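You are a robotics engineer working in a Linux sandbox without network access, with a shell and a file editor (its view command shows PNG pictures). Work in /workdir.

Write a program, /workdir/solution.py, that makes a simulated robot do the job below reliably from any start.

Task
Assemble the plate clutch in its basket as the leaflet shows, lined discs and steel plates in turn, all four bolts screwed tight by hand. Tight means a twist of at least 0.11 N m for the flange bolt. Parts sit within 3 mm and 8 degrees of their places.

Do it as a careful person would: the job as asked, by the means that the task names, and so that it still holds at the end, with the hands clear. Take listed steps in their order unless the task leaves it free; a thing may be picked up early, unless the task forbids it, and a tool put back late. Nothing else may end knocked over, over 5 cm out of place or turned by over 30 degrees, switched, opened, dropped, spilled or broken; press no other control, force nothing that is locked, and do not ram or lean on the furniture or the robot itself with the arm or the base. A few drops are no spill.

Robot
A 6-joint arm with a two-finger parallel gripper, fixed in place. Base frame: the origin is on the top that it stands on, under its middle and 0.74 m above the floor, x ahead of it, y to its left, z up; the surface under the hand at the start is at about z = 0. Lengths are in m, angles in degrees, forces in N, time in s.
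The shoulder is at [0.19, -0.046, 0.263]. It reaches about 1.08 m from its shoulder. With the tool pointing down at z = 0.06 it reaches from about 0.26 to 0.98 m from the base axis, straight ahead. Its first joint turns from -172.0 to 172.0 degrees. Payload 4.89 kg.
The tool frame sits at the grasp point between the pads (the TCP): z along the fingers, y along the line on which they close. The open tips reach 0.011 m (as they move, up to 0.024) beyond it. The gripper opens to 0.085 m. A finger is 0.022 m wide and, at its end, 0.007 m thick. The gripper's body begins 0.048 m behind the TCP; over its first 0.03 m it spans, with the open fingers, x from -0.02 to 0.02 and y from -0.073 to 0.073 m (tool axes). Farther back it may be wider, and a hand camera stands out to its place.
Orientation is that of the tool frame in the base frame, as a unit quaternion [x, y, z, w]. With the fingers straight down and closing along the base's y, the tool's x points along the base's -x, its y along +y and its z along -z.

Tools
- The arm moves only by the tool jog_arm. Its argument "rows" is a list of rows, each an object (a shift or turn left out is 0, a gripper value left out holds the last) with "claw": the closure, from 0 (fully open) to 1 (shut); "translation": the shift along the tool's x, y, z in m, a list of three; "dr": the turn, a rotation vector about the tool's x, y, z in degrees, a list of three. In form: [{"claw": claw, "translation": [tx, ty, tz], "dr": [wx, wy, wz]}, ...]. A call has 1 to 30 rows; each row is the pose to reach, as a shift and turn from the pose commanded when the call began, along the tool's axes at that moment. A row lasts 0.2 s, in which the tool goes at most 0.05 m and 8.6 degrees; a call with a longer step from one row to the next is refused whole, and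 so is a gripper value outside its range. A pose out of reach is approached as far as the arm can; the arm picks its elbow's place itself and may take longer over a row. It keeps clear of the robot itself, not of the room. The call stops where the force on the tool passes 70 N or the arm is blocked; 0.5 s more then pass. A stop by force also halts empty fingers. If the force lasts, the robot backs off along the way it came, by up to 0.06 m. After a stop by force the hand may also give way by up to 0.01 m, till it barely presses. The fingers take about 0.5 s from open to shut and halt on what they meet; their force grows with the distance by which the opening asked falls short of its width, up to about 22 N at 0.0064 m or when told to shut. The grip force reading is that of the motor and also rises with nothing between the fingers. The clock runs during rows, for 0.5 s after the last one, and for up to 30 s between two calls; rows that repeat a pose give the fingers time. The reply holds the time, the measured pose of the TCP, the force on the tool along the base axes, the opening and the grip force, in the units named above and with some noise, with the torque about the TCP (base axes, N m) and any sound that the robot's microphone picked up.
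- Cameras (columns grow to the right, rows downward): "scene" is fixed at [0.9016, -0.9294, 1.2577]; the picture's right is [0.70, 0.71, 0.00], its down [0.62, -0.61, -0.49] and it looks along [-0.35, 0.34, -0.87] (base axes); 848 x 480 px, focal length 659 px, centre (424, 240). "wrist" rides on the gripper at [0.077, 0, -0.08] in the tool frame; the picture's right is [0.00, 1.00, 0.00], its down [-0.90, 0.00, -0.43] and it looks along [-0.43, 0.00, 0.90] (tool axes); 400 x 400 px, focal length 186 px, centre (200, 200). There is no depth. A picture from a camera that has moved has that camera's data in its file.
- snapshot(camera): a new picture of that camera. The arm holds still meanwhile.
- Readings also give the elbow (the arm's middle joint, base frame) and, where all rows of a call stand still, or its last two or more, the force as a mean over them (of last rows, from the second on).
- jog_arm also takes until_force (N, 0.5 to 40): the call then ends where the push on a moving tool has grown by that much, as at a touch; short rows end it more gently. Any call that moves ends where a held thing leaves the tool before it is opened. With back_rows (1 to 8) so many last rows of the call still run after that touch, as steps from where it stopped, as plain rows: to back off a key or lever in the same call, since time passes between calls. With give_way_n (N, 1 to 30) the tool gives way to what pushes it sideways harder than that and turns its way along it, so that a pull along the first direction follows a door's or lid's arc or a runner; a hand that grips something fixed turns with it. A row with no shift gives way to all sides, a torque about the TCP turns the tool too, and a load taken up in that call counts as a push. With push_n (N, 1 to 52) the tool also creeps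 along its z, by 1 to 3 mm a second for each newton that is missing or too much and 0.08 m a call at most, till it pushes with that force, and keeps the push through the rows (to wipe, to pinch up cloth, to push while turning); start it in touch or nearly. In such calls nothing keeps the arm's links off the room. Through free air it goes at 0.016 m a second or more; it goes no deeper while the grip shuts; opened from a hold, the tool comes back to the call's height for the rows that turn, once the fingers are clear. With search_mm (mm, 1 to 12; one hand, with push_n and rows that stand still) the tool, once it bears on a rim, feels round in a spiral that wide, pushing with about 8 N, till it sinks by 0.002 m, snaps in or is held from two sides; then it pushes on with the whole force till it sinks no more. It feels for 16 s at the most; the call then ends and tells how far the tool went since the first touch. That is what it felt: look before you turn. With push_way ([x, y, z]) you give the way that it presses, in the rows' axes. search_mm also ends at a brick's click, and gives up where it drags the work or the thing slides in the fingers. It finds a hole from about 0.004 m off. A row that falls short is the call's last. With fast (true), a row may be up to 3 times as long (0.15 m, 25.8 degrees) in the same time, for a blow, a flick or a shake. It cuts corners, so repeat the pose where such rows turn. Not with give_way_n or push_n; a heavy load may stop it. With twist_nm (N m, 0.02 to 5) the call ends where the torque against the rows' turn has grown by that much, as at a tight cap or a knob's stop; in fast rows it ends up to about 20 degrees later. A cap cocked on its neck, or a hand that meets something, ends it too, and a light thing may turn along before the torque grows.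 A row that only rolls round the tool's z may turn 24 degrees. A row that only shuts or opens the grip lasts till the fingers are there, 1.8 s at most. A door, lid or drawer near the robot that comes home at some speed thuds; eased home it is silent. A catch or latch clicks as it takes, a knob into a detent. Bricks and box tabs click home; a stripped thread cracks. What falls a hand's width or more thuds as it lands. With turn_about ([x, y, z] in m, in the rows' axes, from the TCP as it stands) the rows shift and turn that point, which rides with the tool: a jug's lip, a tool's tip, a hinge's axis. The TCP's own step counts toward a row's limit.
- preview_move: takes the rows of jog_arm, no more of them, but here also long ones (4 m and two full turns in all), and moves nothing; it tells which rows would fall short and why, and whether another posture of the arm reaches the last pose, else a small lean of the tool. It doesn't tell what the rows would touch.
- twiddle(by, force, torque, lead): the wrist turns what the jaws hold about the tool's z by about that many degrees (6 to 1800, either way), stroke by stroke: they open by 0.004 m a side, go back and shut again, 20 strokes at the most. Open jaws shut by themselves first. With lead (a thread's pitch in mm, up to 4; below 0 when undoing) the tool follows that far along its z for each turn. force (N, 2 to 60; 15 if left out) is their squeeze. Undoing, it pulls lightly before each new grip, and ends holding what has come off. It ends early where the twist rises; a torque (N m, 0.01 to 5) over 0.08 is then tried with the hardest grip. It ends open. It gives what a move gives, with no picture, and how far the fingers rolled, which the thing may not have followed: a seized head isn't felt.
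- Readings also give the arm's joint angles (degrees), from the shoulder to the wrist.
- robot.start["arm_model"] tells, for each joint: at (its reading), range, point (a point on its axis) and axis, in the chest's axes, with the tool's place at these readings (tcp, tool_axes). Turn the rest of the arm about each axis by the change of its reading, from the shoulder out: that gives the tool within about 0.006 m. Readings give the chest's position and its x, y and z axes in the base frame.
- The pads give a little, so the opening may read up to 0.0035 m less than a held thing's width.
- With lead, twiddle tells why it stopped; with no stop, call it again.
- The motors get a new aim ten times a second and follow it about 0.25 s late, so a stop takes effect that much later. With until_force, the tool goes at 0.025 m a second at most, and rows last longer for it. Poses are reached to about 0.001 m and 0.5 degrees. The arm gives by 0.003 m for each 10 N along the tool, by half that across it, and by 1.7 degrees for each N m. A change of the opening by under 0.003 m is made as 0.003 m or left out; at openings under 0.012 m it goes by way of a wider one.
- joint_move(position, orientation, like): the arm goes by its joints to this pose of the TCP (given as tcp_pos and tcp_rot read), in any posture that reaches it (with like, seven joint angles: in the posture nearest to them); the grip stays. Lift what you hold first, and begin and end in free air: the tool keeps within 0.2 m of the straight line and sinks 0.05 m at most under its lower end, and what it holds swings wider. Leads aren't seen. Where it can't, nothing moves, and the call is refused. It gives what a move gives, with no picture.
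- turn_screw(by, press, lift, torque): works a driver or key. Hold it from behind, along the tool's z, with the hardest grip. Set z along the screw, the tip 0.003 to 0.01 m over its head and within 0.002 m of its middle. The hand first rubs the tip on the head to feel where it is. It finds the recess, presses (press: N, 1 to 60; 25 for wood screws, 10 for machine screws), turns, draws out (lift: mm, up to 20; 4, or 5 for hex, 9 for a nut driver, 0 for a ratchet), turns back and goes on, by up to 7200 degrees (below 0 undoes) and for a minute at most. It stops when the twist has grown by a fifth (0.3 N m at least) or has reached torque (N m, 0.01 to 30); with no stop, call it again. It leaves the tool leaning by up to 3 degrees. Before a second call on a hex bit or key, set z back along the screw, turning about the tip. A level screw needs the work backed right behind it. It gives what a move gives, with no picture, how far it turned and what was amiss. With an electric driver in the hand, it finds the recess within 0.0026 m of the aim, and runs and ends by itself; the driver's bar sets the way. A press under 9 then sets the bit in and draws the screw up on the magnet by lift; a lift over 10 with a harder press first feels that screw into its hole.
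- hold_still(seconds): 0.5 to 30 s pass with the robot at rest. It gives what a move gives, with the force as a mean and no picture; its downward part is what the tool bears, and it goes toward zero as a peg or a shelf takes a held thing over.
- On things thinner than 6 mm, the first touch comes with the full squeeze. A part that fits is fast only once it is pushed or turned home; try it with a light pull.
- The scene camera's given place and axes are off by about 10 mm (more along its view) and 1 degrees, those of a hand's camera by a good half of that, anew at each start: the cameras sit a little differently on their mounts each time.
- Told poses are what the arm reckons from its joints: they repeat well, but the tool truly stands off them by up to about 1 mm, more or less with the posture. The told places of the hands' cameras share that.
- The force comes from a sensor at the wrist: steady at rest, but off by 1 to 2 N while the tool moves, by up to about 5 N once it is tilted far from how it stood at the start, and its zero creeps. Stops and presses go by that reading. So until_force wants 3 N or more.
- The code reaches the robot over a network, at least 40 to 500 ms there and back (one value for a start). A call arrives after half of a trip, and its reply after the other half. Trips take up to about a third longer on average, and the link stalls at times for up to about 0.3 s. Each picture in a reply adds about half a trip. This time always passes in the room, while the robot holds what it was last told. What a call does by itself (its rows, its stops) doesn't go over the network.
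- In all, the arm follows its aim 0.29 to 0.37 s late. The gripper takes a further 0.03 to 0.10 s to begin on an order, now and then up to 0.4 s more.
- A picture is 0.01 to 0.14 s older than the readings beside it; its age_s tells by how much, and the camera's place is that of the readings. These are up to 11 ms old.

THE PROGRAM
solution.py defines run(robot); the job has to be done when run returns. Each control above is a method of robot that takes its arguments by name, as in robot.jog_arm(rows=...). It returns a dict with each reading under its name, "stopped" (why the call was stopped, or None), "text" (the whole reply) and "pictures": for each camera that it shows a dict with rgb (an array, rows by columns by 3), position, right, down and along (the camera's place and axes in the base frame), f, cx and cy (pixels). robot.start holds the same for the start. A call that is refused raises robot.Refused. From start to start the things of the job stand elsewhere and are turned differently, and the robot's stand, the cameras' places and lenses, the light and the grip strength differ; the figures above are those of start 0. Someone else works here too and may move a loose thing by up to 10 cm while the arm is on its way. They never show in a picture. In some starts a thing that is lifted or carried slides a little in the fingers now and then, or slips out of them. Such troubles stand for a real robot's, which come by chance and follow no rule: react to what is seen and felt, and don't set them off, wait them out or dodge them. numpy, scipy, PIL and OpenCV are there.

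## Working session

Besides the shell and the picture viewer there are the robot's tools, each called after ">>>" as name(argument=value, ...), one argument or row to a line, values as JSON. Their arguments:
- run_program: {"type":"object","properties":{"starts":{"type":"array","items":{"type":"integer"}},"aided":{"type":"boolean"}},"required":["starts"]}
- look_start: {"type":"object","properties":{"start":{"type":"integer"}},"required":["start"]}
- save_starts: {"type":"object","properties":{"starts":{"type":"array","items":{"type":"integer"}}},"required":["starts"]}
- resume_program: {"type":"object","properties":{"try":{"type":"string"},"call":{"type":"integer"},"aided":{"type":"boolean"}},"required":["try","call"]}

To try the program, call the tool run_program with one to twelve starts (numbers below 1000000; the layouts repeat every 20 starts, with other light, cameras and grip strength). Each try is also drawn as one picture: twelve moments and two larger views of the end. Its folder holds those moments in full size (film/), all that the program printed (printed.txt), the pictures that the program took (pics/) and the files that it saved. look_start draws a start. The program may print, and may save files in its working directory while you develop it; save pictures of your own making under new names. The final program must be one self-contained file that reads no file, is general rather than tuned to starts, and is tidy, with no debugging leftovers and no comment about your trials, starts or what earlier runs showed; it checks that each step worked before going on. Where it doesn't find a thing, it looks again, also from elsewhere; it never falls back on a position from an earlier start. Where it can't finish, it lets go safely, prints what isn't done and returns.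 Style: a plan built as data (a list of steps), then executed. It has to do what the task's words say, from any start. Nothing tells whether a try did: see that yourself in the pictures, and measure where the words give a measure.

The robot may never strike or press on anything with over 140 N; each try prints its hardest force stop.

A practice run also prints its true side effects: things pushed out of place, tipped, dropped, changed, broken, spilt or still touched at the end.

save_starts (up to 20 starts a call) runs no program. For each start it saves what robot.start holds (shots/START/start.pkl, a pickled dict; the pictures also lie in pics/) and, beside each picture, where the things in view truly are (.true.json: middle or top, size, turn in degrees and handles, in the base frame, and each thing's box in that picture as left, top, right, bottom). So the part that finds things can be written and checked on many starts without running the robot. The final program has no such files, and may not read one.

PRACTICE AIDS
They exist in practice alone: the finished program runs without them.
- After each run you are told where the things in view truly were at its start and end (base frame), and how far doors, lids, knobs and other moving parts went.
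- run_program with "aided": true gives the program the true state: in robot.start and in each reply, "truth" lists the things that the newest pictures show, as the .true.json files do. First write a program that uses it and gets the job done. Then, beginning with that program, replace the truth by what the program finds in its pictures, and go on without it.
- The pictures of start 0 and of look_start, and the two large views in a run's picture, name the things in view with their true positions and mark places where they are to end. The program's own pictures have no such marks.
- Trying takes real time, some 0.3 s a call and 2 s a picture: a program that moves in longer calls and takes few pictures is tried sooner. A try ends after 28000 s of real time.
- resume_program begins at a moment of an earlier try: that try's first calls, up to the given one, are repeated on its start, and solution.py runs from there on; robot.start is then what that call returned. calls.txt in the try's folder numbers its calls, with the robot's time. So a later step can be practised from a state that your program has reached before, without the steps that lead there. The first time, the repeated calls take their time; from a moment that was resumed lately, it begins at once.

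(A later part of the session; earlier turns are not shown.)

```bash
cd /workdir && wc -l src/* dev/wrap.py && cat src/a_head.py src/b_parts.py
```

```text
  140 src/a_head.py
  135 src/b_parts.py
  290 src/c_see.py
  206 src/d_arm.py
  249 src/e_bench.py
  125 src/f_grasp.py
  432 src/g_job.py
   52 src/h_plan.py
   91 dev/wrap.py
 1720 total
"""Assembles the plate clutch: washer, splined centre, discs and plates in turn, push piece, cover, springs, bolts.

The scene camera finds the board. The hand camera is calibrated on the basket and then measures every part by
fitting its known edges. Lengths are in m and angles in degrees. The pose of a part is [x, y, z, yaw, pitch, roll]
of its middle in the base frame.
"""
from dataclasses import dataclass
from functools import cache, cached_property
from itertools import product

import cv2
import numpy as np
from scipy.optimize import least_squares
from scipy.spatial.transform import Rotation as Rot

X, Y, Z, YAW, PITCH, ROLL = range(6)
UP = np.array([0.0, 0.0, 1.0])


# ---------------------------------------------------------------- geometry

def heading(angle):
    """The level unit vector that points at this angle."""
    return np.array([np.cos(np.radians(angle)), np.sin(np.radians(angle)), 0.0])


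def unit(vector):
    return vector / (np.linalg.norm(vector) + 1e-12)


def bearing(vector):
    return float(np.degrees(np.arctan2(vector[1], vector[0])))


def wrap(angle, period=360.0):
    return (angle + period / 2) % period - period / 2


def apart(a, b):
    """The level distance between two points or poses."""
    return float(np.hypot(a[X] - b[X], a[Y] - b[Y]))


def axes_of(pose):
    return Rot.from_euler('ZYX', pose[YAW:], degrees=True)


def placed(points, pose):
    """Points of a part, in the base frame."""
    return np.asarray(points) @ axes_of(pose).as_matrix().T + pose[:3]


@dataclass(frozen=True, eq=False)
class Frame:
    """The place and axes of the tool or of a part."""
    place: np.ndarray
    axes: Rot

    @staticmethod
    def of(pose):
        return Frame(np.array(pose[:3], float), axes_of(pose))

    @staticmethod
    def tool(place, side, lean=0.0):
        """Fingers down, the hand camera toward the bearing `side`; a positive lean lays the wrist over to that side."""
        return Frame(np.array(place, float), Rot.from_euler('ZY', [side + 180.0, 180.0 - lean], degrees=True))

    @property
    def pose(self):
        (xx, _, _), (xy, _, _), (xz, yz, zz) = self.axes.as_matrix()
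        return np.append(self.place, np.degrees([np.arctan2(xy, xx), np.arctan2(-xz, np.hypot(xx, xy)),
                                                 np.arctan2(yz, zz)]))

    @property
    def side(self):
        return bearing(self.axes.apply([0, 1, 0])) + 90.0

    @property
    def tilt(self):
        """How far its z axis is off the vertical."""
        return float(np.degrees(np.arccos(min(1.0, abs(self.axes.apply(UP)[Z])))))

    def __mul__(self, other):
        return Frame(self.apply(other.place), self.axes * other.axes)

    def inv(self):
        return Frame(-self.axes.inv().apply(self.place), self.axes.inv())

    def apply(self, points):
        return self.axes.apply(points) + self.place

    def shifted(self, shift):
        return Frame(self.place + shift, self.axes)

    def at_height(self, z):
        return self.shifted((z - self.place[Z]) * UP)

    def turned(self, angle):
        return Frame(self.place, Rot.from_euler('z', angle, degrees=True) * self.axes)

    def toward(self, other, share):
        return Frame(self.place + share * (other.place - self.place),
                     self.axes * Rot.from_rotvec(share * (self.axes.inv() * other.axes).as_rotvec()))

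    def angle_to(self, other):
        return float(np.degrees((self.axes.inv() * other.axes).magnitude()))


def fingertip(width):
    """How far the fingertips reach beyond the TCP at this opening."""
    return float(np.sqrt(0.0576 ** 2 - (width / 2 - 0.0054) ** 2) - 0.0331)


def box(xs, ys, zs):
    return np.array(list(product(xs, ys, zs)), float)


def gripper_hulls(width):
    """The corners of convex pieces that make up the gripper, in the tool frame."""
    end, gap = fingertip(width), width / 2
    pad = box((-0.011, 0.011), (gap, gap + 0.007), (end,))
    back = box((-0.011, 0.011), (gap, gap + 0.014), (end - 0.012, end - 0.038))
    inner = [box((-0.0195, 0.0195), (gap + 0.001, gap + 0.014), (end - 0.039,)),
             box((-0.0195, 0.0195), (0.006, 0.022), (-0.078,))]
    outer = [box((-0.0135, 0.0135), (gap + 0.01, gap + 0.03), (end - 0.044,)),
             box((-0.0135, 0.0135), (0.04, 0.048 + 0.6 * gap), (-0.065, -0.078))]
    pieces = [np.vstack(piece) for piece in ([pad, back], inner, outer)]
    body = np.vstack([box((-0.02, 0.02), (-0.035, 0.035), (-0.048,)), box((-0.038, 0.038), (-0.038, 0.038), (-0.08,))])
    return pieces + [piece * [1, -1, 1] for piece in pieces] + [body]


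@cache
def hand_points(width):
    """Points all over the gripper, its camera and the wrist, in the tool frame."""
    hulls = gripper_hulls(width) + [box((0.03, 0.1), (-0.045, 0.045), (-0.06, -0.1)),
                                    box((-0.042, 0.042), (-0.042, 0.042), (-0.1, -0.3))]
    between = [hull[:, None] * share + hull * (1 - share) for hull in hulls for share in (0.25, 0.5)]
    return np.unique(np.vstack([points.reshape(-1, 3) for points in between]).round(4), axis=0)


# ---------------------------------------------------------------- the parts

def arc(radius, z, start=0.0, end=360.0, at=(0.0, 0.0)):
    """Edge points (place and direction) along a level arc."""
    count = max(2, round(np.radians(end - start) * np.sqrt(radius / 0.0005)))
    angle = np.radians(start + (np.arange(count) + 0.5) * (end - start) / count)
    cos, sin = np.cos(angle), np.sin(angle)
    return np.column_stack([at[0] + radius * cos, at[1] + radius * sin, 0 * cos + z, -sin, cos, 0 * cos])


def line(start, end, count):
    """Edge points (place and direction) along a straight line."""
    start, way = np.array(start, float), np.subtract(end, start)
    places = start + np.outer((np.arange(count) + 0.5) / count, way)
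    return np.hstack([places, np.tile(way / np.linalg.norm(way), (count, 1))])


def sides(inner, outer, half_width, z, count=2):
    """Both sides of a radial bar or slot."""
    return np.vstack([line((inner, y, z), (outer, y, z), count) for y in (-half_width, half_width)])


def around(count, *edges, phase=0.0):
    """Copies of the edges, evenly spaced round the axis."""
    flat = np.vstack(edges).reshape(-1, 3)
    turns = [Rot.from_euler('z', phase + 360.0 * k / count, degrees=True) for k in range(count)]
    return np.vstack([turn.apply(flat).reshape(-1, 6) for turn in turns])


@dataclass(frozen=True, eq=False)
class Flat:
    """A part that is known by the sharp edges of its upper faces."""
    name: str
    edges: np.ndarray
    period: float           # it looks the same after this turn
    bore: float
    radius: float
    height: float


@dataclass(frozen=True, eq=False)
class Turned:
    """A small round part that is known by its colour and its silhouette."""
    name: str
    steps: tuple            # (bottom, top, radius) of each cylinder
    colour: str
    shade: int              # -1 if it is darker than the board, 1 if it is lighter
    pitches: tuple          # at which it can rest on a level surface

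    @cached_property
    def rims(self):
        angles = np.radians(np.arange(0, 360, 22.5))
        return np.array([[(radius * np.cos(angle), radius * np.sin(angle), z) for z in ends for angle in angles]
                         for *ends, radius in self.steps])

    @property
    def height(self):
        return 2 * self.steps[-1][1]

    @property
    def centroid(self):
        """The middle of its silhouette from the side, along its axis."""
        bottom, top, radius = np.transpose(self.steps)
        return float(np.average((bottom + top) / 2, weights=(top - bottom) * radius))

    def drop(self, pitch):
        """How far its lowest point lies under its middle."""
        return float(-placed(self.rims, [0, 0, 0, 0, pitch, 0])[..., Z].min())


def solid(x, y, half_x, half_y, top, yaw=0.0, rounding=0.0):
    """An upright block that stands on the table; without length and width, the rounding makes it a cylinder."""
    return np.array([x, y, top, yaw, half_x, half_y, rounding])


def beside(points, solids):
    """How far each point lies beside each solid, in plan (below 0 inside)."""
    x, y, _, yaw, half_x, half_y, rounding = np.transpose(solids)
    dx, dy = points[..., X, None] - x, points[..., Y, None] - y
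    cos, sin = np.cos(np.radians(yaw)), np.sin(np.radians(yaw))
    u, v = abs(dx * cos + dy * sin) - half_x, abs(dy * cos - dx * sin) - half_y
    return np.hypot(np.maximum(u, 0), np.maximum(v, 0)) + np.minimum(np.maximum(u, v), 0) - rounding


def gaps(points, solids):
    """How far each point is from the nearest solid (below 0 inside)."""
    level, above = beside(points, solids), points[..., Z, None] - solids[:, Z]
    return (np.hypot(np.maximum(level, 0), np.maximum(above, 0)) + np.minimum(np.maximum(level, above), 0)).min(axis=-1)


# The board and its fittings, measured from the basket's axis along the board's edges.
BOARD_TOP = 0.012
BOARD = solid(0.078, 0.015, 0.17, 0.43, BOARD_TOP)
STANDS = [(x, y) for x in (-0.01, 0.16) for y in (-0.355, -0.211, 0.211, 0.355) if x < 0 or y < 0.3]
STAND_TOP = 0.024
RIDGE = solid(0.2, 0.035, 0.024, 0.004, 0.02)
POST_CIRCLE, POST_TOP, SHAFT_TOP = 0.0265, 0.0885, 0.0677
POST_BEARINGS = (135.0, 225.0, 45.0, 315.0)     # those come first that a level hand gets at worst
LEDGES = [BOARD, solid(0, 0, 0.074, 0.074, 0.022), solid(0.026, 0.11, 0.093, 0.011, 0.027),
          solid(0.2, 0.105, 0.012, 0.012, 0.0265)]
FITTINGS = (LEDGES[1:] + [RIDGE, solid(0, 0, 0, 0, 0.044, rounding=0.074), solid(0, 0, 0, 0, 0.082, rounding=0.067)]
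            + [solid(0, 0, 0, 0, 0.0905, rounding=0.0105)]
            + [solid(*(POST_CIRCLE * heading(angle))[:2], 0, 0, POST_TOP, rounding=0.0047) for angle in POST_BEARINGS]
            + [solid(x, -0.11, 0, 0, 0.022, rounding=0.0045) for x in (-0.067, -0.019, 0.029, 0.077)]
            + [solid(*(0.052 * heading(angle))[:2] + stand, 0.014, 0.0055, STAND_TOP, angle)
               for stand in STANDS for angle in (60, 180, 300)])

POST_END = np.vstack([arc(radius, 0.02, at=(POST_CIRCLE, 0)) for radius in (0.0027, 0.00465)])
BASKET = Flat('basket', np.vstack([around(8, arc(0.063, 0.08, 9, 36), arc(0.0664, 0.08, 9, 36)),
                                   around(8, arc(0.0035, 0.0455, at=(0.04, 0))),
                                   arc(0.003, SHAFT_TOP), arc(0.008, SHAFT_TOP)]), 45.0, 0.0, 0.073, 0.082)
WASHER = Flat('centre washer', np.vstack([arc(0.019, 0.0), arc(0.011, 0.0)]), 360.0, 0.011, 0.019, 0.002)
CENTRE = Flat('splined centre', np.vstack([arc(0.0598, -0.0164), arc(0.039, 0.0057), arc(0.042, 0.0057),
                                           arc(0.0136, -0.0025), around(4, POST_END, phase=45.0)]),
              90.0, 0.0, 0.06, 0.04)
DISC = Flat('lined disc', np.vstack([arc(0.0464, 0.0005), around(24, sides(0.05, 0.056, 0.0011, 0.001, 1)),
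                                     around(8, arc(0.06, 0.0005, 8, 37), sides(0.061, 0.066, 0.006, 0.0005),
                                            line((0.066, -0.005, 0.0005), (0.066, 0.005, 0.0005), 3))]),
            45.0, 0.0464, 0.0665, 0.003)
PLATE = Flat('steel plate', np.vstack([arc(0.0597, 0.0003), around(20, arc(0.0455, 0.0, -3, 3), arc(0.0425, 0.0, 6, 12),
                                                                   sides(0.043, 0.045, 0.0033, 0.0, 1))]),
             18.0, 0.0425, 0.06, 0.002)
COVER = Flat('spring cover', np.vstack([arc(0.0598, -0.001), arc(0.0496, 0.0045), arc(0.0105, 0.014), arc(0.005, 0.014),
                                        around(4, arc(0.0085, 0.0045, at=(POST_CIRCLE, 0)), phase=45.0),
                                        around(4, sides(0.017, 0.044, 0.0013, 0.006, 5))]), 90.0, 0.0, 0.06, 0.029)
PUSH_PIECE = Turned('push piece', ((-0.0175, -0.0055, 0.00275), (-0.0055, -0.0025, 0.009), (-0.0025, 0.0175, 0.005)),
                    'grey', -1, (0.0, 103.0, 63.0, 180.0))
SPRING = Turned('spring', ((-0.015, 0.015, 0.008),), 'blue', 0, (0.0, 90.0))
BOLT = Turned('flange bolt', ((-0.013, 0.001, 0.003), (0.001, 0.003, 0.009), (0.003, 0.013, 0.007)),
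              'grey', 1, (0.0, 103.0, 67.0, 180.0))
PUSH_PIECE_END = Flat('push piece', np.vstack([arc(0.005, 0.0175), arc(0.009, -0.0025)]), 360.0, 0.0, 0.009, 0.035)
WHOLE_CLUTCH = Turned('clutch', ((0.03, 0.082, 0.068), (0.082, 0.108, 0.036)), 'grey', 0, ())
SOCKETS = {BOLT: [(x, 0.11, 0.026) for x in (-0.047, 0.001, 0.049, 0.097)], PUSH_PIECE: [(0.2, 0.105, 0.032)]}
```

```bash
cd /workdir && cat src/c_see.py src/d_arm.py
```

```text
# ---------------------------------------------------------------- pictures

def sample(image, pixels):
    """The image's values at these pixels (an array of any shape that ends in column, row)."""
    grid = np.asarray(pixels, np.float32).reshape(-1, pixels.shape[-2], 2)
    values = cv2.remap(image, grid, None, cv2.INTER_LINEAR, borderMode=cv2.BORDER_CONSTANT)
    return values.reshape(pixels.shape[:-1] + image.shape[2:])


def disc(radius):
    return cv2.getStructuringElement(cv2.MORPH_ELLIPSE, (2 * round(radius) + 1,) * 2)


def slopes(image):
    return (cv2.Scharr(image, cv2.CV_32F, 1, 0, scale=1 / 32), cv2.Scharr(image, cv2.CV_32F, 0, 1, scale=1 / 32))


def edge_field(image, faint):
    """Per pixel: cosine and sine of twice the direction across the edge there, fading out on faint edges."""
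    du, dv = slopes(image)
    uu, vv, uv = (du * du).sum(-1), (dv * dv).sum(-1), (du * dv).sum(-1)
    return np.dstack([uu - vv, 2 * uv]) / (uu + vv + faint ** 2)[..., None]


class View:
    """A picture and its camera. `mount` corrects the camera's told place and turn, `white` its colour cast."""

    def __init__(self, picture, hand=None, mount=(0.0,) * 6, white=(1.0, 1.0, 1.0)):
        self.picture, self.hand = picture, hand
        self.rgb = np.asarray(picture['rgb'], np.float32) / np.asarray(white, np.float32)
        self.remount(mount)

    def remount(self, mount):
        told = Rot.from_matrix(np.column_stack([self.picture[key] for key in ('right', 'down', 'along')]))
        self.position = np.asarray(self.picture['position']) + told.apply(np.array(mount[:3]))
        self.axes = (told * Rot.from_rotvec(np.array(mount[3:]))).as_matrix()

    def project(self, points):
        seen = (points - self.position) @ self.axes
        centre = np.array([self.picture['cx'], self.picture['cy']]) - 0.5
        return seen[..., :2] / np.maximum(seen[..., 2:], 0.005) * self.picture['f'] + centre

    def ground(self, pixels, z):
        """The points at height z that these pixels show."""
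        flat = (np.asarray(pixels, float) + 0.5 - [self.picture['cx'], self.picture['cy']]) / self.picture['f']
        rays = np.concatenate([flat, np.ones_like(flat[..., :1])], axis=-1) @ self.axes.T
        return self.position + rays * (z - self.position[Z]) / rays[..., 2:]

    def trace(self, edges, pose):
        """The pixels of a part's edge points and the unit normals there."""
        pixels = self.project(placed(edges[:, :3], pose))
        way = self.project(placed(edges[:, :3] + 1e-4 * edges[:, 3:], pose)) - pixels
        return pixels, way[:, ::-1] * [1, -1] / (np.linalg.norm(way, axis=1, keepdims=True) + 1e-12)

    @cached_property
    def clear(self):
        """1 where the picture shows the room, 0 on the gripper and the border."""
        mask = np.pad(np.ones(np.subtract(self.rgb.shape[:2], 6), np.float32), 3)
        if self.hand is not None:
            tool, width = self.hand
            for hull in gripper_hulls(width):
                corners = np.rint(self.project(tool.apply(hull))).astype(np.int32)
                cv2.fillConvexPoly(mask, cv2.convexHull(corners), 0.0)
        return cv2.erode(mask, np.ones((3, 3), np.uint8))

    @cached_property
    def tones(self):
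        """Brightness and two colour differences on a logarithmic scale, so that shade matters little."""
        red, green, blue = np.moveaxis(np.log(cv2.GaussianBlur(self.rgb, (0, 0), 0.6) + 20), -1, 0)
        return np.dstack([(red + green + blue) / 3, red - blue, green - (red + blue) / 2])

    @cached_property
    def tone_slopes(self):
        return slopes(self.tones)

    @cached_property
    def edges(self):
        return edge_field(self.tones, 0.02)

    @cached_property
    def colours(self):
        """How surely each pixel is grey metal, blue paint, the green table, or bare (table or board)."""
        red, green, blue = np.moveaxis(cv2.GaussianBlur(self.rgb, (0, 0), 0.6), -1, 0)
        total = red + green + blue + 30
        warm, leafy = (red - blue) / total, (green - (red + blue) / 2) / total
        tint = np.hypot(np.where(warm > 0, warm, 0.6 * warm), 1.8 * leafy)
        paint = cv2.morphologyEx(np.clip((-warm - 0.04 - np.maximum(leafy, 0)) / 0.15, 0, 1), cv2.MORPH_CLOSE, disc(2))
        wood = np.minimum((warm - 0.05) / 0.05, (0.06 - abs(leafy)) / 0.02)
        table = np.clip((leafy - 0.02) / 0.03, 0, 1) * (green > red)
        return dict(blue=paint, grey=np.clip((0.115 - tint) / 0.08, 0, 1) * (1 - cv2.dilate(paint, disc(3))),
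                    green=table, bare=np.clip(np.maximum(wood, table), 0, 1))

    @cached_property
    def bulk(self):
        """1 on and next to whatever is too big to be a small part."""
        size = 0.0135 * self.picture['f'] / self.position[Z]
        filled = ((self.colours['bare'] < 0.5) & (self.colours['blue'] < 0.3)).astype(np.uint8)
        return cv2.dilate(cv2.morphologyEx(filled, cv2.MORPH_OPEN, disc(size)), disc(2))

    def shows(self, point):
        return bool(sample(self.clear, self.project(np.reshape(point[:3], (1, 3))))[0] > 0.99)

    def agreement(self, part, pose, shifts):
        """For each shift of the pose: how well each edge point is borne out, and whether it is in sight."""
        normals = self.trace(part.edges, pose)[1]
        pixels = self.project(placed(part.edges[:, :3], pose) + shifts[:, None])
        double = np.column_stack([normals[:, 0] ** 2 - normals[:, 1] ** 2, 2 * normals[:, 0] * normals[:, 1]])
        return (sample(self.edges, pixels) * double).sum(-1), sample(self.clear, pixels) > 0.99

    def match(self, part, pose, reach):
        """The edge points in sight, with the nearby strong edge of the picture, its normal and a weight."""
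        pixels, normals = self.trace(part.edges, pose)
        steps = np.arange(-reach, reach + 0.01, 0.125)
        probes = pixels[:, None] + steps[:, None] * normals[:, None]
        du, dv = (sample(slope, probes) for slope in self.tone_slopes)
        strength = np.linalg.norm(du * normals[:, None, :1] + dv * normals[:, None, 1:], axis=-1)
        strength = cv2.GaussianBlur(strength, (17, 1), 3.0)
        peaks = (strength[:, 1:-1] >= strength[:, :-2]) & (strength[:, 1:-1] > strength[:, 2:])
        best = 1 + np.argmax(peaks * strength[:, 1:-1] * np.exp(-(steps[1:-1] / reach) ** 2), axis=1)
        rows = np.arange(len(pixels))
        keep = peaks.any(axis=1) & (sample(self.clear, probes).min(axis=1) > 0.99)
        weights = strength[rows, best] / np.hypot(strength[rows, best], 0.04)
        return part.edges[keep, :3], probes[rows, best][keep], normals[keep], weights[keep]


def score(part, pose, views, shifts=np.zeros((1, 3))):
    """How well the views bear a flat part out (about 0 not at all, 1 fully), for each shift of the pose."""
    results = [view.agreement(part, pose, shifts) for view in views]
    total = sum((good * seen).sum(axis=1) for good, seen in results)
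    return total / np.maximum(sum(seen.sum(axis=1) for _, seen in results), 0.5 * len(part.edges))


def misfit(marks, views, pose):
    """Weighted distances in pixels between a part's edge points and the edges that they were matched with."""
    return np.concatenate([((view.project(placed(points, pose)) - pixels) * normals).sum(axis=1) * weights
                           for view, (points, pixels, normals, weights) in zip(views, marks)])


def fit(part, pose, views, free, reaches=(3.0, 2.0, 1.5)):
    """Refines the entries `free` of the pose until the part's edges lie on those in the views."""
    pose, free = np.array(pose, float), list(free)
    units = np.array([0.001, 0.001, 0.001, 1.0, 1.0, 1.0])[free]
    for reach in reaches:
        marks = [view.match(part, pose, reach) for view in views]

        def moved(change):
            result = pose.copy()
            result[free] += change * units
            return result

        pose = moved(least_squares(lambda change: np.append(misfit(marks, views, moved(change)), 0.1 * change),
                                   np.zeros(len(free)), loss='cauchy', f_scale=reach / 4, ftol=1e-4, max_nfev=12).x)
    return pose


def scan(part, pose, views, span, step, yaws=(0.0,), heights=(0.0,)):
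    """The best pose on a grid round the given one, and its score."""
    ticks = np.arange(-span, span + step / 2, step)
    shifts = box(ticks, ticks, heights)
    best = (-np.inf, pose)
    for yaw in yaws:
        turned = pose + [0, 0, 0, yaw, 0, 0]
        scores = score(part, turned, views, shifts)
        if scores.max() > best[0]:
            best = (scores.max(), turned + [*shifts[scores.argmax()], 0, 0, 0])
    return best[1], float(best[0])


class Patch:
    """The pixels of one view round a small part, to be compared with its silhouette."""

    def __init__(self, view, point, colour, hidden):
        self.view = view
        self.scale = view.picture['f'] / ((point[:3] - view.position) @ view.axes[:, 2])
        spread = view.project(point[:3] + box(*[(-0.021, 0.021)] * 3))
        (left, top), (right, bottom) = np.clip([spread.min(axis=0), spread.max(axis=0)], 0, 399).astype(int)
        stride = max(1, round(0.0011 * self.scale))
        rows, columns = (grid.ravel() for grid in np.mgrid[top:bottom + 1:stride, left:right + 1:stride])
        self.pixels = np.column_stack([columns, rows]).astype(np.float32)
        self.colour = view.colours[colour][rows, columns]
        self.known = (view.clear * (1 - hidden))[rows, columns]
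        self.tone, self.bare = view.tones[rows, columns, 0], view.colours['bare'][rows, columns]

    def shade(self):
        """How much lighter the coloured pixels are than the bare ones, on a logarithmic scale."""
        inner, outer = self.colour * self.known > 0.7, self.bare * self.known > 0.7
        return np.median(self.tone[inner]) - np.median(self.tone[outer]) if inner.any() and outer.any() else 0.0

    def outside(self, part, pose, floor):
        """How many pixels each pixel lies outside the silhouette of what stands over the floor."""
        rims = placed(part.rims, pose)
        rims[..., Z] = np.maximum(rims[..., Z], floor)
        corners = self.view.project(rims).astype(np.float32)
        angles = np.radians(bearing(corners[-1, -1] - corners[0, 15]) + np.arange(0, 360, 22.5))
        ways = np.array([np.cos(angles), np.sin(angles)], np.float32)
        along = ways.T @ self.pixels.T
        return np.min([(along - limit[:, None]).max(axis=0) for limit in (corners @ ways).max(axis=1)], axis=0)

    def misfit(self, part, pose, floor):
        drawn = 0.5 - 0.5 * np.tanh(self.outside(part, pose, floor) / 1.2)
        return (drawn - self.colour) * self.known

    def in_sight(self, part, pose, floor):
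        """The share of the silhouette that nothing hides."""
        inside = self.outside(part, pose, floor) < 0
        return float(self.known @ inside / (inside.sum() + 1))

    def overlap(self, part, pose, floor):
        """What the silhouette and the colour near it have in common, and what they cover together."""
        outside = self.outside(part, pose, floor)
        drawn, near = 0.5 - 0.5 * np.tanh(outside / 1.2), outside < 0.004 * self.scale
        return np.array([np.minimum(drawn, self.colour) @ self.known,
                         np.maximum(drawn, self.colour * near) @ self.known + 0.25 * drawn @ (1 - self.known)])


def likeness(part, pose, patches, floor):
    """How well the patches bear a small part out (0 not at all, about 0.9 fully)."""
    common, together = sum(patch.overlap(part, pose, floor) for patch in patches)
    return float(common / (together + 5.0))


def fit_silhouette(part, pose, patches, floor, free):
    """Refines the entries `free` of a small part's pose. Returns the pose and what is left unexplained."""
    free, units = list(free), np.array([0.001, 0.001, 0.001, 4.0, 4.0, 4.0])
    stiffness = np.array([0.05, 0.05, 1.5, 0.05, 1.5, 0.05])

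    def moved(change):
        result = np.array(pose, float)
        result[free] += change * units[free]
        return result

    def residual(change):
        return np.concatenate([patch.misfit(part, moved(change), floor) for patch in patches] + [change * stiffness[free]])

    def slope(change):
        here = residual(change)
        return np.column_stack([(residual(change + 0.2 * way) - here) / 0.2 for way in np.eye(len(free))])

    result = least_squares(residual, np.zeros(len(free)), slope, ftol=2e-3, max_nfev=10, x_scale=3.0)
    return moved(result.x), float(result.cost)


def calibrate(views, basket):
    """The hand camera's mount and the basket's pose, from views of the empty basket from several sides."""
    marks = []
    for view in views:
        pose = scan(BASKET, basket, [view], 0.021, 0.0015, heights=np.arange(-0.015, 0.016, 0.003))[0]
        pose = scan(BASKET, pose, [view], 0.002, 0.0005, np.arange(-6, 6.1, 1.0), (-0.0015, 0, 0.0015))[0]
        marks.append(view.match(BASKET, fit(BASKET, pose, [view], (X, Y, Z, YAW)), 1.5))

    def apply(change):
        for view in views:
            view.remount(0.001 * change[3:] * [1, 1, 1, 5, 5, 5])
        return basket + [0.001 * change[0], 0.001 * change[1], 0, change[2], 0, 0]

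    change = np.zeros(9)
    for spread in (2.0, 0.5, 0.3):
        change = least_squares(lambda c: np.append(misfit(marks, views, apply(c)), 0.05 * c), change,
                               loss='cauchy', f_scale=spread, ftol=1e-5).x
        pose = apply(change)
        marks = [view.match(BASKET, pose, 1.5) for view in views]
    return 0.001 * change[3:] * [1, 1, 1, 5, 5, 5], pose


def find_board(view):
    """The basket's rough pose, its yaw being the board's, and a score: a red plate on a wooden oblong on green."""
    step = 0.008
    xs, ys = np.arange(-0.8, 1.6, step), np.arange(-1.6, 1.6, step)
    pixels = view.project(box(xs, ys, (BOARD_TOP,)).reshape(len(xs), len(ys), 3))
    red, green, blue = np.moveaxis(sample(cv2.GaussianBlur(view.rgb, (0, 0), 1.0), pixels), -1, 0)
    scale = sample(view.clear, pixels) / (red + green + 10)
    wood = np.clip((red - green) * scale / 0.1, -1, 1)
    paint = np.clip(((red - 2 * green + blue) * scale - 0.08) / 0.1, 0, 1)
    ticks = np.arange(-70, 71) * step
    grid = box(ticks, ticks, (0,)).reshape(len(ticks), -1, 3)
    radius = np.linalg.norm(grid, axis=-1)
    rim, middle = (radius > 0.06) & (radius < 0.09), radius < 0.035
    plate = cv2.filter2D(paint, -1, rim / rim.sum() - middle / middle.sum())
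    best = (-np.inf, None)
    for yaw in np.arange(0.0, 360.0, 2.0):
        outside = beside(grid @ Rot.from_euler('z', yaw, degrees=True).as_matrix(), [BOARD])[..., 0]
        inner, border = (outside < 0) & (outside > -0.03), (outside > 0) & (outside < 0.03)
        scores = np.sqrt(np.maximum(cv2.filter2D(wood, -1, inner / inner.sum() - border / border.sum()), 0)
                         * np.maximum(plate, 0))
        i, j = np.unravel_index(scores.argmax(), scores.shape)
        if scores[i, j] > best[0]:
            best = (float(scores[i, j]), np.array([xs[i], ys[j], 0.0, wrap(yaw), 0.0, 0.0]))
    return best[1], best[0]


# ---------------------------------------------------------------- the arm

OPEN = 0.085
CRUISE = 0.165              # the TCP's height for crossing the bench
CAMERA_OFFSET = 0.077
ROW_SHIFT, ROW_TURN, ROW_ROLL = 0.045, 8.2, 23.9
WRIST_LIMIT = 165.0
COLUMN = np.array([0.06, 0.0, 0.0])     # on the axis of the first joint


class Trouble(Exception):
    """Something did not go as planned; the step may be tried again."""


def claw(width):
    return float(np.clip(1 - width / OPEN, 0, 1))


class Arm:
    """Moves the tool through frames given in the base frame, and keeps the latest reading."""

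    def __init__(self, robot):
        self.robot, self.reading = robot, robot.start
        self.aim = self.tool

    @property
    def tool(self):
        return Frame(np.array(self.reading['tcp_pos'], float), Rot.from_quat(self.reading['tcp_rot']))

    @property
    def width(self):
        return float(self.reading['width'])

    @property
    def wrist(self):
        return float(self.reading['joint angles'][-1])

    def row(self, frame, width=None):
        change = self.aim.inv() * frame
        row = dict(translation=change.place.tolist(), dr=change.axes.as_rotvec(degrees=True).tolist())
        return row if width is None else dict(row, claw=claw(width))

    def jog(self, rows, **options):
        """Runs the rows and keeps track of the commanded pose. Returns why they were stopped, if they were."""
        start = self.aim
        end = start * Frame(np.array(rows[-1].get('translation', [0.0] * 3)),
                            Rot.from_rotvec(rows[-1].get('dr', [0.0] * 3), degrees=True))
        self.reading = self.robot.jog_arm(rows=rows, **options)
        stopped, way = self.reading['stopped'], end.place - start.place
        if stopped and "row's line" in self.reading['text']:
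            self.aim = start.toward(end, (self.tool.place - start.place) @ way / max(way @ way, 1e-12))
        elif stopped or 'push_n' in options:
            self.aim = self.tool
        elif 'out of reach' in self.reading['text']:
            self.aim = self.tool
            raise Trouble('the arm fell short of a pose')
        else:
            self.aim = end
        if stopped and 'left the tool' in stopped:
            raise Trouble('the part slipped out of the fingers')
        return stopped

    def move(self, *stops, width=None, step=ROW_SHIFT, settle=0):
        """Goes through free air by these frames. Once it has settled for some rows, it reckons from where it stands."""
        path = [self.aim]
        for stop in stops:
            last = path[-1]
            count = int(np.ceil(max(np.linalg.norm(stop.place - last.place) / step, last.angle_to(stop) / ROW_TURN) - 0.02))
            if count and len(path) > 1 and unit(last.place - path[-2].place) @ unit(stop.place - last.place) < 0.7:
                path.append(last)
            path += [last.toward(stop, (k + 1) / count) for k in range(count)]
        path = (path[1:] or [stops[-1]]) + [stops[-1]] * settle
        while path:
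            count = next((k for k, frame in enumerate(path) if k == 30 or self.aim.angle_to(frame) > 170), len(path))
            stopped = self.jog([self.row(frame, width) for frame in path[:count]])
            if stopped:
                raise Trouble(f'the arm was stopped ({stopped})')
            path = path[count:]
        if settle:
            self.aim = self.tool

    def may_reach(self, target):
        """A quick guess at `reaches`: the wrist keeps off the arm's column and within its range."""
        least = np.interp(target.place[Z], (0.06, 0.12, 0.15, 0.19), (0.283, 0.258, 0.232, 0.215))
        return apart(target.apply([0, 0, -0.24]), COLUMN) > least and self.way_round(target) is not None

    def way_round(self, target):
        """The turn about the vertical that leads to the target within the wrist's range, or None."""
        def shoulder(place):
            arm = place - COLUMN
            return bearing(arm) - np.degrees(np.arcsin(min(1.0, 0.133 / np.hypot(*arm[:2]))))

        def wrist_place(frame):
            return frame.apply([0, 0, -0.24])

        wrist = self.wrist + wrap(shoulder(wrist_place(target)) - shoulder(wrist_place(self.aim)))
        end = wrap(wrist - (target.side - self.aim.side))
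        return wrist - end if abs(end) <= WRIST_LIMIT + 5 else None

    def route(self, target, height=CRUISE):
        """The stops on the way to the target: up, across with the fingers pointing down, and down again."""
        turn = self.way_round(target)
        if turn is None:
            raise Trouble('the wrist cannot turn that far')
        start, end = (frame.at_height(max(frame.place[Z], height)) for frame in (self.aim, target))
        shares = np.linspace(0, 1, 2 + int(abs(turn) / 60))
        across = [Frame.tool(start.toward(end, share).place, start.side + share * turn) for share in shares]
        return [start] + across[start.tilt < 30:len(across) - (end.tilt < 30)] + [end, target]

    def travel(self, target, width=None, height=CRUISE):
        """Crosses the bench to the target, changing the opening only once it is up."""
        first, *rest = self.route(target, height)
        if width is not None and self.aim.place[Z] < height - 0.03:
            self.move(first)
        self.move(first, *rest, width=width, settle=2)

    def reaches(self, target):
        rows = [self.row(frame) for frame in self.route(target)]
        return 'fall short' not in self.robot.preview_move(rows=rows)['text']

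    def lower(self, target, step, force):
        """Goes straight down to the target in steps of this length. Returns whether it met something on the way."""
        above = target.at_height(self.aim.place[Z])
        if apart(above.place, self.aim.place) > 0.0006 or above.angle_to(self.aim) > 1.0:
            self.move(above)
        while self.aim.place[Z] > target.place[Z] + 0.0003:
            start = target.at_height(self.aim.place[Z])
            count = int(np.ceil((start.place[Z] - target.place[Z]) / step))
            rows = [self.row(start.toward(target, (k + 1) / count)) for k in range(min(count, 30))]
            if self.jog(rows, until_force=force):
                return True
            if count <= 30:
                break
        return False

    def rise(self, height=CRUISE):
        """Goes straight up, slowly at first."""
        self.move(self.aim.at_height(max(height, self.aim.place[Z])), step=0.025)

    def grip(self, *widths):
        for width in widths:
            self.jog([dict(claw=claw(width))] * 2)

    def let_go(self, width):
        """Moves the fingers to this opening, rising by as much as their tips come down."""
        widths = np.linspace(min(self.width, OPEN), width, 4)
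        self.jog([self.row(self.aim.shifted(max(0.0, fingertip(step) - fingertip(widths[0])) * UP), step)
                  for step in widths[1:]])

    def press(self, force, **options):
        """Presses straight down with this force."""
        self.jog([dict(translation=[0, 0, 0])] * 5, push_n=force, push_way=self.aim.axes.inv().apply(-UP).tolist(),
                 **options)


class Eyes:
    """The hand camera."""

    def __init__(self, arm):
        self.arm, self.mount, self.white = arm, np.zeros(6), np.ones(3)

    def snap(self):
        picture = self.arm.robot.snapshot(camera='wrist')['pictures']['wrist']
        return View(picture, (self.arm.tool, self.arm.width), self.mount, self.white)

    def look(self, frame, width=None):
        """A picture from this frame of the tool, which has to be clear of everything on the bench."""
        self.arm.travel(frame, width, min(CRUISE, max(frame.place[Z], 0.14)))
        return self.snap()

    def look_down(self, point, height, side=0.0, width=None):
        """A picture with the camera as nearly over the point as the arm can get, and the TCP at this height."""
        out = (point[:3] - CAMERA_OFFSET * heading(side) - COLUMN) * [1, 1, 0]
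        place = COLUMN + unit(out) * max(np.linalg.norm(out), 0.265) + height * UP
        return self.look(Frame.tool(place, side), width)

    def find_basket(self):
        """Finds the board from afar, then calibrates the camera's mount and colours on the empty basket."""
        arm = self.arm
        arm.move(arm.aim.at_height(max(arm.aim.place[Z], 0.36)), width=OPEN)
        basket, sureness = find_board(View(arm.robot.start['pictures']['scene']))
        for angle in (0, -45, 45, -90, 90):
            if sureness > 0.25:
                break
            wrist = self.look(Frame.tool(0.45 * heading(angle) + 0.42 * UP, angle + 90.0))
            scene = View(arm.robot.snapshot(camera='scene')['pictures']['scene'])
            basket, sureness = max(find_board(wrist), find_board(scene), key=lambda found: found[1])
        else:
            raise Trouble('the board with the basket is not to be seen')
        ahead = basket[YAW]
        arm.move(*arm.route(Frame.tool(placed([0.03, 0, 0.33], basket), ahead + 180.0), 0.33))
        views = [self.look(Frame.tool(placed([0.03, 0, 0.21], basket), ahead + 180.0))]
        basket = scan(BASKET, basket, views, 0.06, 0.002, heights=np.arange(-0.012, 0.013, 0.006))[0] * [1, 1, 0, 1, 1, 1]
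        for side, back, height in ((180, 0.0, 0.115), (90, 0.0, 0.115), (0, 0.0, 0.115), (0, 0.04, 0.14)):
            frame = Frame.tool(basket[:3] - back * heading(ahead + side) + height * UP, ahead + side)
            arm.move(*arm.route(frame, 0.115), settle=1)
            views.append(self.snap())
        self.mount, basket = calibrate(views, basket)
        if score(BASKET, basket, views)[0] < 0.5:
            raise Trouble('the basket does not look as it should')
        floor = placed(np.vstack([arc(radius, 0.045)[:, :3] for radius in (0.022, 0.028, 0.033)]), basket)
        grey = np.median(np.vstack([sample(view.rgb, view.project(floor)) for view in views[1:]]), axis=0)
        self.white = grey / grey.mean()
        return basket
```

```bash
cd /workdir && cat src/e_bench.py src/f_grasp.py
```

```text
# ---------------------------------------------------------------- what lies where

MAP = np.arange(-0.6, 0.6, 0.003)       # the grid round the basket that the bench is mapped on


@dataclass(eq=False)
class Thing:
    """A loose part, where it was last seen and how surely."""
    part: object
    pose: np.ndarray
    sureness: float = 1.0

    @property
    def axis(self):
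        return axes_of(self.pose).apply(UP)

    @property
    def upright(self):
        return self.axis[Z] > 0.9

    def solids(self):
        part, (x, y, z) = self.part, self.pose[:3]
        if isinstance(part, Turned):
            return [solid(*placed([0, 0, along], self.pose)[:2], 0, 0, z + along * self.axis[Z]
                          + radius * np.hypot(*self.axis[:2]), rounding=radius * (1 if self.upright else 0.9))
                    for *ends, radius in part.steps for along in np.linspace(*ends, 3)]
        if part.bore < 0.02:
            return [solid(x, y, 0, 0, z + part.height / 2, rounding=part.radius)]
        middle, half = (part.radius + part.bore) / 2, (part.radius - part.bore) / 2
        return [solid(*placed(middle * heading(angle) + part.height / 2 * UP, self.pose)[:2], half, 0.012,
                      placed(middle * heading(angle), self.pose)[Z] + part.height / 2, self.pose[YAW] + angle)
                for angle in range(0, 360, 20)]

    def paint(self, mask, view):
        """Fills the pixels that it covers in this view."""
        def fill(image, points, value):
            corners = np.rint(view.project(placed(points, self.pose))).clip(-3000, 3000).astype(np.int32)
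            cv2.fillConvexPoly(image, cv2.convexHull(corners), value)

        own = np.zeros_like(mask)
        if isinstance(self.part, Turned):
            for rims in self.part.rims:
                fill(own, rims, 1)
        else:
            low = -self.part.height / 2
            fill(own, np.vstack([self.part.edges, arc(self.part.radius, low)])[:, :3], 1)
            if self.part.bore:
                fill(own, arc(self.part.bore - 0.001, 0.0)[:, :3], 0)
        mask |= cv2.dilate(own, disc(2))


def nearest(views, point, count=3):
    """The views that show the point best."""
    return sorted(views, key=lambda view: (not view.shows(point), np.linalg.norm(view.position - point[:3])
                                           + apart(view.position, point)))[:count]


def freedoms(pose):
    """What is left open about a small part's pose: one that stands has only its place."""
    return (X, Y, Z, YAW, PITCH) if 20 < pose[PITCH] < 160 else (X, Y)


class Bench:
    """The board with its fittings, the loose parts on and round it, and whatever stands behind it."""

    def __init__(self, basket):
        self.basket, self.things, self.top, self.walls = basket, [], None, None
        self.ledges, self.fittings = self.on_board(LEDGES), self.on_board(FITTINGS)

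    def on_board(self, solids):
        solids = np.array(solids)
        solids[:, :3] = placed(solids[:, :3], self.basket)
        solids[:, YAW] += self.basket[YAW]
        return solids

    def floor(self, point):
        """The height of the surface that a thing at this point rests on."""
        return float(np.max(self.ledges[:, Z] * (beside(point[:3], self.ledges) < 0)))

    def in_basket(self, point):
        return apart(point, self.basket) < 0.06

    def solids(self, floor=0.0, without=None):
        """Everything that stands higher than the floor."""
        solids = np.vstack([self.ledges[:1], self.fittings, self.walls]
                           + [thing.solids() for thing in self.things if thing is not without])
        return solids[solids[:, Z] > floor + 0.0005]

    def map_table(self, views):
        """Maps the open top, and what stands behind the board as steps that rise from where the top ends."""
        points = placed(box(MAP, MAP, (0.0,)), self.basket).reshape(len(MAP), len(MAP), 3)
        green = np.max([sample(view.colours['green'] * view.clear, view.project(points)) for view in views], axis=0)
        top = (green > 0.5) | (beside(points, self.ledges[:1])[..., 0] < 0.003)
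        top = cv2.morphologyEx(top.astype(np.uint8), cv2.MORPH_OPEN, disc(1))
        top = cv2.morphologyEx(top, cv2.MORPH_CLOSE, disc(9))
        self.top = cv2.erode(top, disc(1))
        behind = np.flatnonzero(MAP < 0)[::-1]
        ends = MAP[behind[top[behind].argmin(axis=0)]]
        self.walls = self.on_board([solid(x - 0.012 * k - 0.05, y, 0.05, 0.01, 0.008 + 0.02 * k)
                                    for x, y in zip(ends[::6], MAP[::6]) if abs(y) < 0.44 for k in range(8)])

    def on_top(self, points):
        """Whether these points lie over the open top, outside the basket."""
        local = Frame.of(self.basket).inv().apply(points[..., :3])
        cells = np.rint((local[..., :2] - MAP[0]) / (MAP[1] - MAP[0])).clip(0, len(MAP) - 1).astype(int)
        return (self.top[cells[..., X], cells[..., Y]] > 0) & (np.hypot(local[..., X], local[..., Y]) > 0.065)

    def refresh(self, views, middle=None, radius=np.inf):
        """Replaces what is known within the radius of the middle by what these views show there."""
        middle = self.basket if middle is None else middle

        def within(points):
            return (np.linalg.norm(points[..., :2] - middle[:2], axis=-1) < radius) & self.on_top(points)

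        self.things = [thing for thing in self.things if apart(thing.pose, middle) > radius or self.in_basket(thing.pose)]
        self.find_flat(views, within)
        self.find_small(views, within)

    def find_flat(self, views, within):
        """Looks for patterns that are the same at any turn, then tries the flat parts that show them."""
        grid = placed(box(MAP, MAP, (0.0,)), self.basket)
        grid = grid[within(grid)]
        for edges, parts in ((around(37, line((0.05, 0, 0), (0.056, 0, 0), 1)), (DISC,)),
                             (arc(0.06, 0.0)[::2], (PLATE, COVER, CENTRE)), (arc(0.019, 0.0)[::2], (WASHER,))):
            pattern = Flat('pattern', edges, 360.0, 0.0, 0.0, 0.0)
            for z in (0.0235, 0.015):
                total, count = np.zeros(len(grid)), np.zeros(len(grid))
                for view in views:
                    near = np.flatnonzero(np.linalg.norm(grid[:, :2] - view.position[:2], axis=1) < 0.7 * view.position[Z])
                    if len(near):
                        under = np.array([*view.position[:2], 0, 0, 0, 0])
                        good, seen = view.agreement(pattern, under, grid[near] - under[:3] + z * UP)
                        total[near] += (good * seen).sum(axis=1)
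                        count[near] += seen.sum(axis=1)
                peaks, misses = total / np.maximum(count, 0.8 * len(edges)), 0
                while misses < 3:
                    for thing in self.things:
                        if isinstance(thing.part, Flat):
                            peaks[np.linalg.norm(grid[:, :2] - thing.pose[:2], axis=1) < thing.part.radius + 0.01] = 0
                    if peaks.max(initial=0) < 0.25:
                        break
                    point = grid[peaks.argmax()] + z * UP
                    thing = max((self.try_flat(part, point, views) for part in parts), key=lambda found: found.sureness)
                    if thing.sureness > 0.48:
                        self.things.append(thing)
                    else:
                        misses += 1
                    peaks[np.linalg.norm(grid[:, :2] - point[:2], axis=1) < 0.012] = 0

    def try_flat(self, part, point, views):
        """The best fit of a flat part whose outer edge is centred near this point."""
        views = nearest(views, point, 2)
        pose = np.array([*point[:2], point[Z] - (CENTRE.edges[0, Z] if part is CENTRE else 0.0), 0, 0, 0])
        yaws = (0.0,) if part is WASHER else np.arange(0, part.period, 3.0 if part in (DISC, PLATE) else 5.0)
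        pose = scan(part, pose, views, 0.006 if part is DISC else 0.004, 0.002, yaws, (-0.003, 0.0, 0.003))[0]
        pose = self.rested(part, fit(part, pose, views, (X, Y, Z, YAW), (3.0, 1.5)), views)
        return Thing(part, pose, float(score(part, pose, views)[0]))

    @staticmethod
    def rested(part, pose, views):
        """The pose of a flat part, set exactly on the surface that it seems to lie on."""
        heights = part.height / 2 + np.array([0.0, BOARD_TOP, RIDGE[Z] if part is WASHER else STAND_TOP])
        height = heights[np.argmin(abs(heights - pose[Z]))]
        if abs(height - pose[Z]) > 0.004 or np.hypot(pose[PITCH], pose[ROLL]) > 3.0:
            return pose
        return fit(part, [pose[X], pose[Y], height, pose[YAW], 0, 0], views, (X, Y, YAW), (2.0, 1.5))

    def hidden(self, view, colour, without=None):
        """1 where the view cannot tell whether a small part of this colour is there."""
        mask = view.bulk.copy()
        for thing in self.things:
            if isinstance(thing.part, Flat):
                thing.paint(mask, view)
        if colour == 'blue':
            mask[cv2.dilate(view.colours['blue'], disc(1)) > 0.3] = 0
        for thing in self.things + [Thing(WHOLE_CLUTCH, self.basket)]:
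            if isinstance(thing.part, Turned) and thing is not without:
                thing.paint(mask, view)
        return mask

    def find_small(self, views, within):
        """Explains the grey and blue blobs one by one, those seen from straight above first."""
        for colour, parts in (('blue', (SPRING,)), ('grey', (BOLT, PUSH_PIECE))):
            hidden, tried = {view: self.hidden(view, colour) for view in views}, []
            while True:
                blobs = [(view, pixel, point) for view in views for pixel, point in self.blobs(view, colour, hidden[view])
                         if within(point) and all(apart(point, other) > 0.012 for other in tried)
                         and apart(point, view.position) < 0.8 * view.position[Z]]
                if not blobs:
                    break
                view, pixel, point = min(blobs, key=lambda blob: apart(blob[2], blob[0].position) / blob[0].position[Z])
                tried.append(point)
                thing = self.try_small(parts, view, pixel, [Patch(other, point, colour, hidden[other])
                                                            for other in nearest(views, point)])
                if thing.sureness > 0.5 and self.on_top(thing.pose):
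                    self.things.append(thing)
                    for other in views:
                        thing.paint(hidden[other], other)

    @staticmethod
    def blobs(view, colour, hidden):
        """The pixels and rough places of the patches of this colour that are as big as a small part."""
        mask = ((view.colours[colour] * view.clear > 0.6) & (hidden == 0)).astype(np.uint8)
        _, _, boxes, middles = cv2.connectedComponentsWithStats(cv2.morphologyEx(mask, cv2.MORPH_OPEN, disc(1)))
        points = view.ground(middles, 0.022)
        depths = (points - view.position) @ view.axes[:, 2]
        areas = boxes[:, cv2.CC_STAT_AREA] * (depths / view.picture['f']) ** 2
        keep = (areas > 7e-5) & (areas < 1.5e-3) & (depths > 0)
        return zip(middles[keep], points[keep])

    def confirm(self, thing, view):
        """The pose of a thing, refined in a view from close by; None if it is not there any more."""
        part, pose = thing.part, thing.pose
        if isinstance(part, Flat):
            pose = scan(part, pose, [view], 0.002, 0.001, (0.0,) if part is WASHER else np.arange(-4, 4.1, 1.0))[0]
            pose = fit(part, pose, [view], (X, Y, YAW), (2.0, 1.5))
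            return pose if score(part, pose, [view])[0] > 0.45 else None
        patch, floor = Patch(view, pose, part.colour, self.hidden(view, part.colour, thing)), self.floor(pose)
        if patch.in_sight(part, pose, floor) < 0.5:
            return pose
        pose = fit_silhouette(part, pose, [patch], floor, (X, Y) if thing.upright else (X, Y, YAW))[0]
        return pose if likeness(part, pose, [patch], floor) > 0.55 and apart(pose, thing.pose) < 0.003 else None

    def try_small(self, parts, view, pixel, patches):
        """The small part and pose that explain the blob at this pixel best."""
        shade = np.clip(np.mean([patch.shade() for patch in patches]) + 0.03, -0.3, 0.3)
        top = self.floor(view.ground(pixel, 0.022))
        floors = {top, min(top, BOARD_TOP), self.floor(view.ground(pixel, 0.008))}
        guesses = []
        for part in parts:
            for pitch, floor in product(part.pitches, floors):
                yaws = range(0, 360, 20) if 0 < pitch < 180 else (0,)
                guesses.append((part, floor, [np.array([0, 0, floor + part.drop(pitch), yaw, pitch, 0]) for yaw in yaws]))
            for socket in placed(np.reshape(SOCKETS.get(part, []), (-1, 3)), self.basket):
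                if apart(socket, view.ground(pixel, socket[Z] + 0.008)) < 0.008:
                    guesses.append((part, self.floor(socket), [np.array([0, 0, socket[Z], 0, 0, 0])]))
        rough = []
        for part, floor, poses in guesses:
            for pose in poses:
                centroid = placed([0, 0, part.centroid], pose)
                pose[:2] = (view.ground(pixel, centroid[Z]) - centroid)[:2]
            costs = [sum((patch.misfit(part, pose, floor) ** 2).sum() for patch in patches) for pose in poses]
            rough.append((min(costs) * np.exp(-1.5 * shade * part.shade), part, floor, poses[np.argmin(costs)]))
        fine = [(*fit_silhouette(part, pose, patches, floor, freedoms(pose)), part, floor)
                for _, part, floor, pose in sorted(rough, key=lambda guess: guess[0])[:4]]
        pose, _, part, floor = min(fine, key=lambda guess: guess[1] * np.exp(-1.5 * shade * guess[2].shade))
        return Thing(part, pose, likeness(part, pose, patches, floor))


# ---------------------------------------------------------------- ways to take a part

@dataclass(frozen=True)
class Hold:
    """The openings of the fingers in taking a part."""
    before: float
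    stages: tuple           # asked in turn, so that the fingers close gently
    held: tuple             # the least and the most that is then read
    after: float            # lets it go

    @property
    def width(self):
        return min(OPEN, round(sum(self.held) / 2, 4))


@dataclass(frozen=True, eq=False)
class Option:
    """A frame of the tool that would do, and how awkward it is."""
    frame: Frame
    awkward: float
    hold: Hold = None
    pose: np.ndarray = None     # where the part is then


# The rings are taken from inside, by opening the fingers.
HOLDS = {WASHER: Hold(0.05, (0.03,), (0.034, 0.041), 0.048),
         CENTRE: Hold(0.038, (0.03, 0.0), (0.024, 0.031), 0.036),
         DISC: Hold(0.066, (0.085,), (0.0858, 0.09), 0.074),
         PLATE: Hold(0.058, (0.078,), (0.0791, 0.083), 0.064),
         COVER: Hold(0.036, (0.024, 0.0), (0.019, 0.025), 0.032),
         PUSH_PIECE: Hold(0.02, (0.012, 0.008, 0.0), (0.008, 0.0115), 0.018),
         SPRING: Hold(0.026, (0.018, 0.0), (0.0135, 0.018), 0.023),
         BOLT: Hold(0.023, (0.014, 0.0), (0.0118, 0.016), 0.021)}
TCP_OVER_MIDDLE = {WASHER: 0.0195, CENTRE: 0.012, DISC: 0.0063, PLATE: 0.0085, COVER: 0.03,
                   PUSH_PIECE: 0.0235, SPRING: 0.0234, BOLT: 0.029}
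PADS_BEGIN = {PUSH_PIECE: -0.0005, SPRING: -0.003, BOLT: 0.0045}    # along the axis of one that lies
SIDES = np.arange(0.0, 360.0, 15.0)
SKIM = 0.001                # the fingertips keep this far over the floor


def tips_at(point, side, lean, width):
    """The tool frame that has the middle of its fingertips at the point."""
    frame = Frame.tool(point, side, lean)
    return frame.shifted(-frame.axes.apply([0, 0, fingertip(width)]))


def skimming(frame, width, floor):
    """The frame moved along the fingers till their lowest corner just clears the floor."""
    lowest = frame.apply(box((-0.011, 0.011), (0.0,), (fingertip(width),)))[:, Z].min()
    way = frame.axes.apply(UP)
    return frame.shifted(way * (floor + SKIM - lowest) / way[Z])


def fitting_grasps(thing, floor):
    """The grasps from which a part can go straight to its place."""
    part, pose, hold = thing.part, thing.pose, HOLDS[thing.part]
    if isinstance(part, Flat):
        for side in SIDES[::6] if part is CENTRE else SIDES:
            frame = Frame.of(pose) * Frame.tool(TCP_OVER_MIDDLE[part] * UP, side)
            if part is WASHER:
                frame = max(frame, skimming(frame, hold.width, floor - 0.0006), key=lambda tool: tool.place[Z])
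            yield Option(frame, 0.0, hold)
    elif thing.upright:
        for side, lean, shift in product(SIDES, (0, 15, -15, 25, -25), (0, 0.005, -0.005)):
            height = TCP_OVER_MIDDLE[part] - fingertip(hold.width) + 0.007 * np.sin(np.radians(abs(lean)))
            yield Option(tips_at(pose[:3] + height * UP + shift * heading(side), side, lean, hold.width),
                         abs(lean) / 15 + abs(shift) / 0.005, hold)
    elif thing.axis[Z] > -0.9:
        for end, twist, lean in product((1, -1) if part is SPRING else (1,), (0, 8, -8), (15, 8, 0)):
            axis = end * thing.axis
            slope = -np.degrees(np.arcsin(axis[Z]))
            begin = pose[:3] + axis * (PADS_BEGIN[part] + 0.006 * np.sin(np.radians(abs(slope - lean))))
            frame = Frame.tool(begin, bearing(axis) + twist, lean)
            yield Option(skimming(frame.shifted(frame.axes.apply([0.011, 0, 0])), hold.width, floor),
                         abs(twist) / 8 + abs(lean - np.clip(slope + 8, 0, 15)) / 7, hold)


def shifting_grasps(thing, floor):
    """The grasps that only serve to lay a part down at a better spot."""
    part, pose = thing.part, thing.pose
    if part in (DISC, PLATE):
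        hold = Hold(0.034, (0.02, 0.0), (0.011, 0.021), 0.03)
        for angle, turn, lean in product(SIDES, (90, -90), (0, 20, -20, 27, -27)):
            tips = placed((part.bore + 0.06) / 2 * heading(angle) - 0.006 * UP, pose)
            frame = tips_at(tips, pose[YAW] + angle + turn, lean, hold.width)
            yield Option(max(frame, skimming(frame, hold.width, floor - 0.0005), key=lambda tool: tool.place[Z]),
                         abs(lean) / 15, hold)
    elif isinstance(part, Turned) and not thing.upright:
        for turn, lean, shift in product(SIDES, (0, 15, -15, 25, -25), (0, 0.006, -0.006)):
            side = pose[YAW] + turn
            across = (placed(part.rims, pose) - pose[:3]) @ heading(side + 90.0)
            size = round(float(np.ptp(across)), 3)
            hold = Hold(size + 0.006, (size, 0.0), (0.005, size + 0.003), size + 0.007)
            frame = Frame.tool(pose[:3] + shift * heading(side) + (across.max() + across.min()) / 2 * heading(side + 90.0),
                               side, lean)
            yield Option(skimming(frame, hold.width, floor),
                         abs(lean) / 15 + abs(shift) / 0.006 + abs(wrap(turn, 90.0)) / 15, hold)


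def clearance(frame, widths, solids, floor):
    """How near the hand comes to the solids, up to 0.01 m; below 0 if it meets them or the floor."""
    points = frame.apply(np.vstack([hand_points(width) for width in widths]))
    if points[:, Z].min() < floor + 0.0002:
        return -1.0
    solids = solids[(beside(frame.place, solids) < 0.35) & (solids[:, Z] > points[:, Z].min() - 0.01)]
    rooms = [0.01]
    for layer in np.array_split(points[np.argsort(points[:, Z])], 8):
        middle = layer.mean(axis=0)
        near = ((solids[:, Z] > layer[0, Z] - 0.01)
                & (beside(middle, solids) < np.linalg.norm(layer - middle, axis=1).max() + 0.01))
        if near.any():
            rooms.append(gaps(layer, solids[near]).min())
    return float(min(rooms))


def in_hand(part, pose, tool):
    """A part's frame in the tool's, once the fingers have drawn it to their middle."""
    frame = tool.inv() * Frame.of(pose)
    if isinstance(part, Flat):
        return frame.shifted([0, -frame.place[Y], 0])
    x, _, z = frame.axes.apply(UP)
    x, z = (-x, -z) if part is SPRING and x < z else (x, z)
    return Frame(frame.place * [1, 0, 1], Rot.from_euler('y', np.arctan2(x, z)))
```

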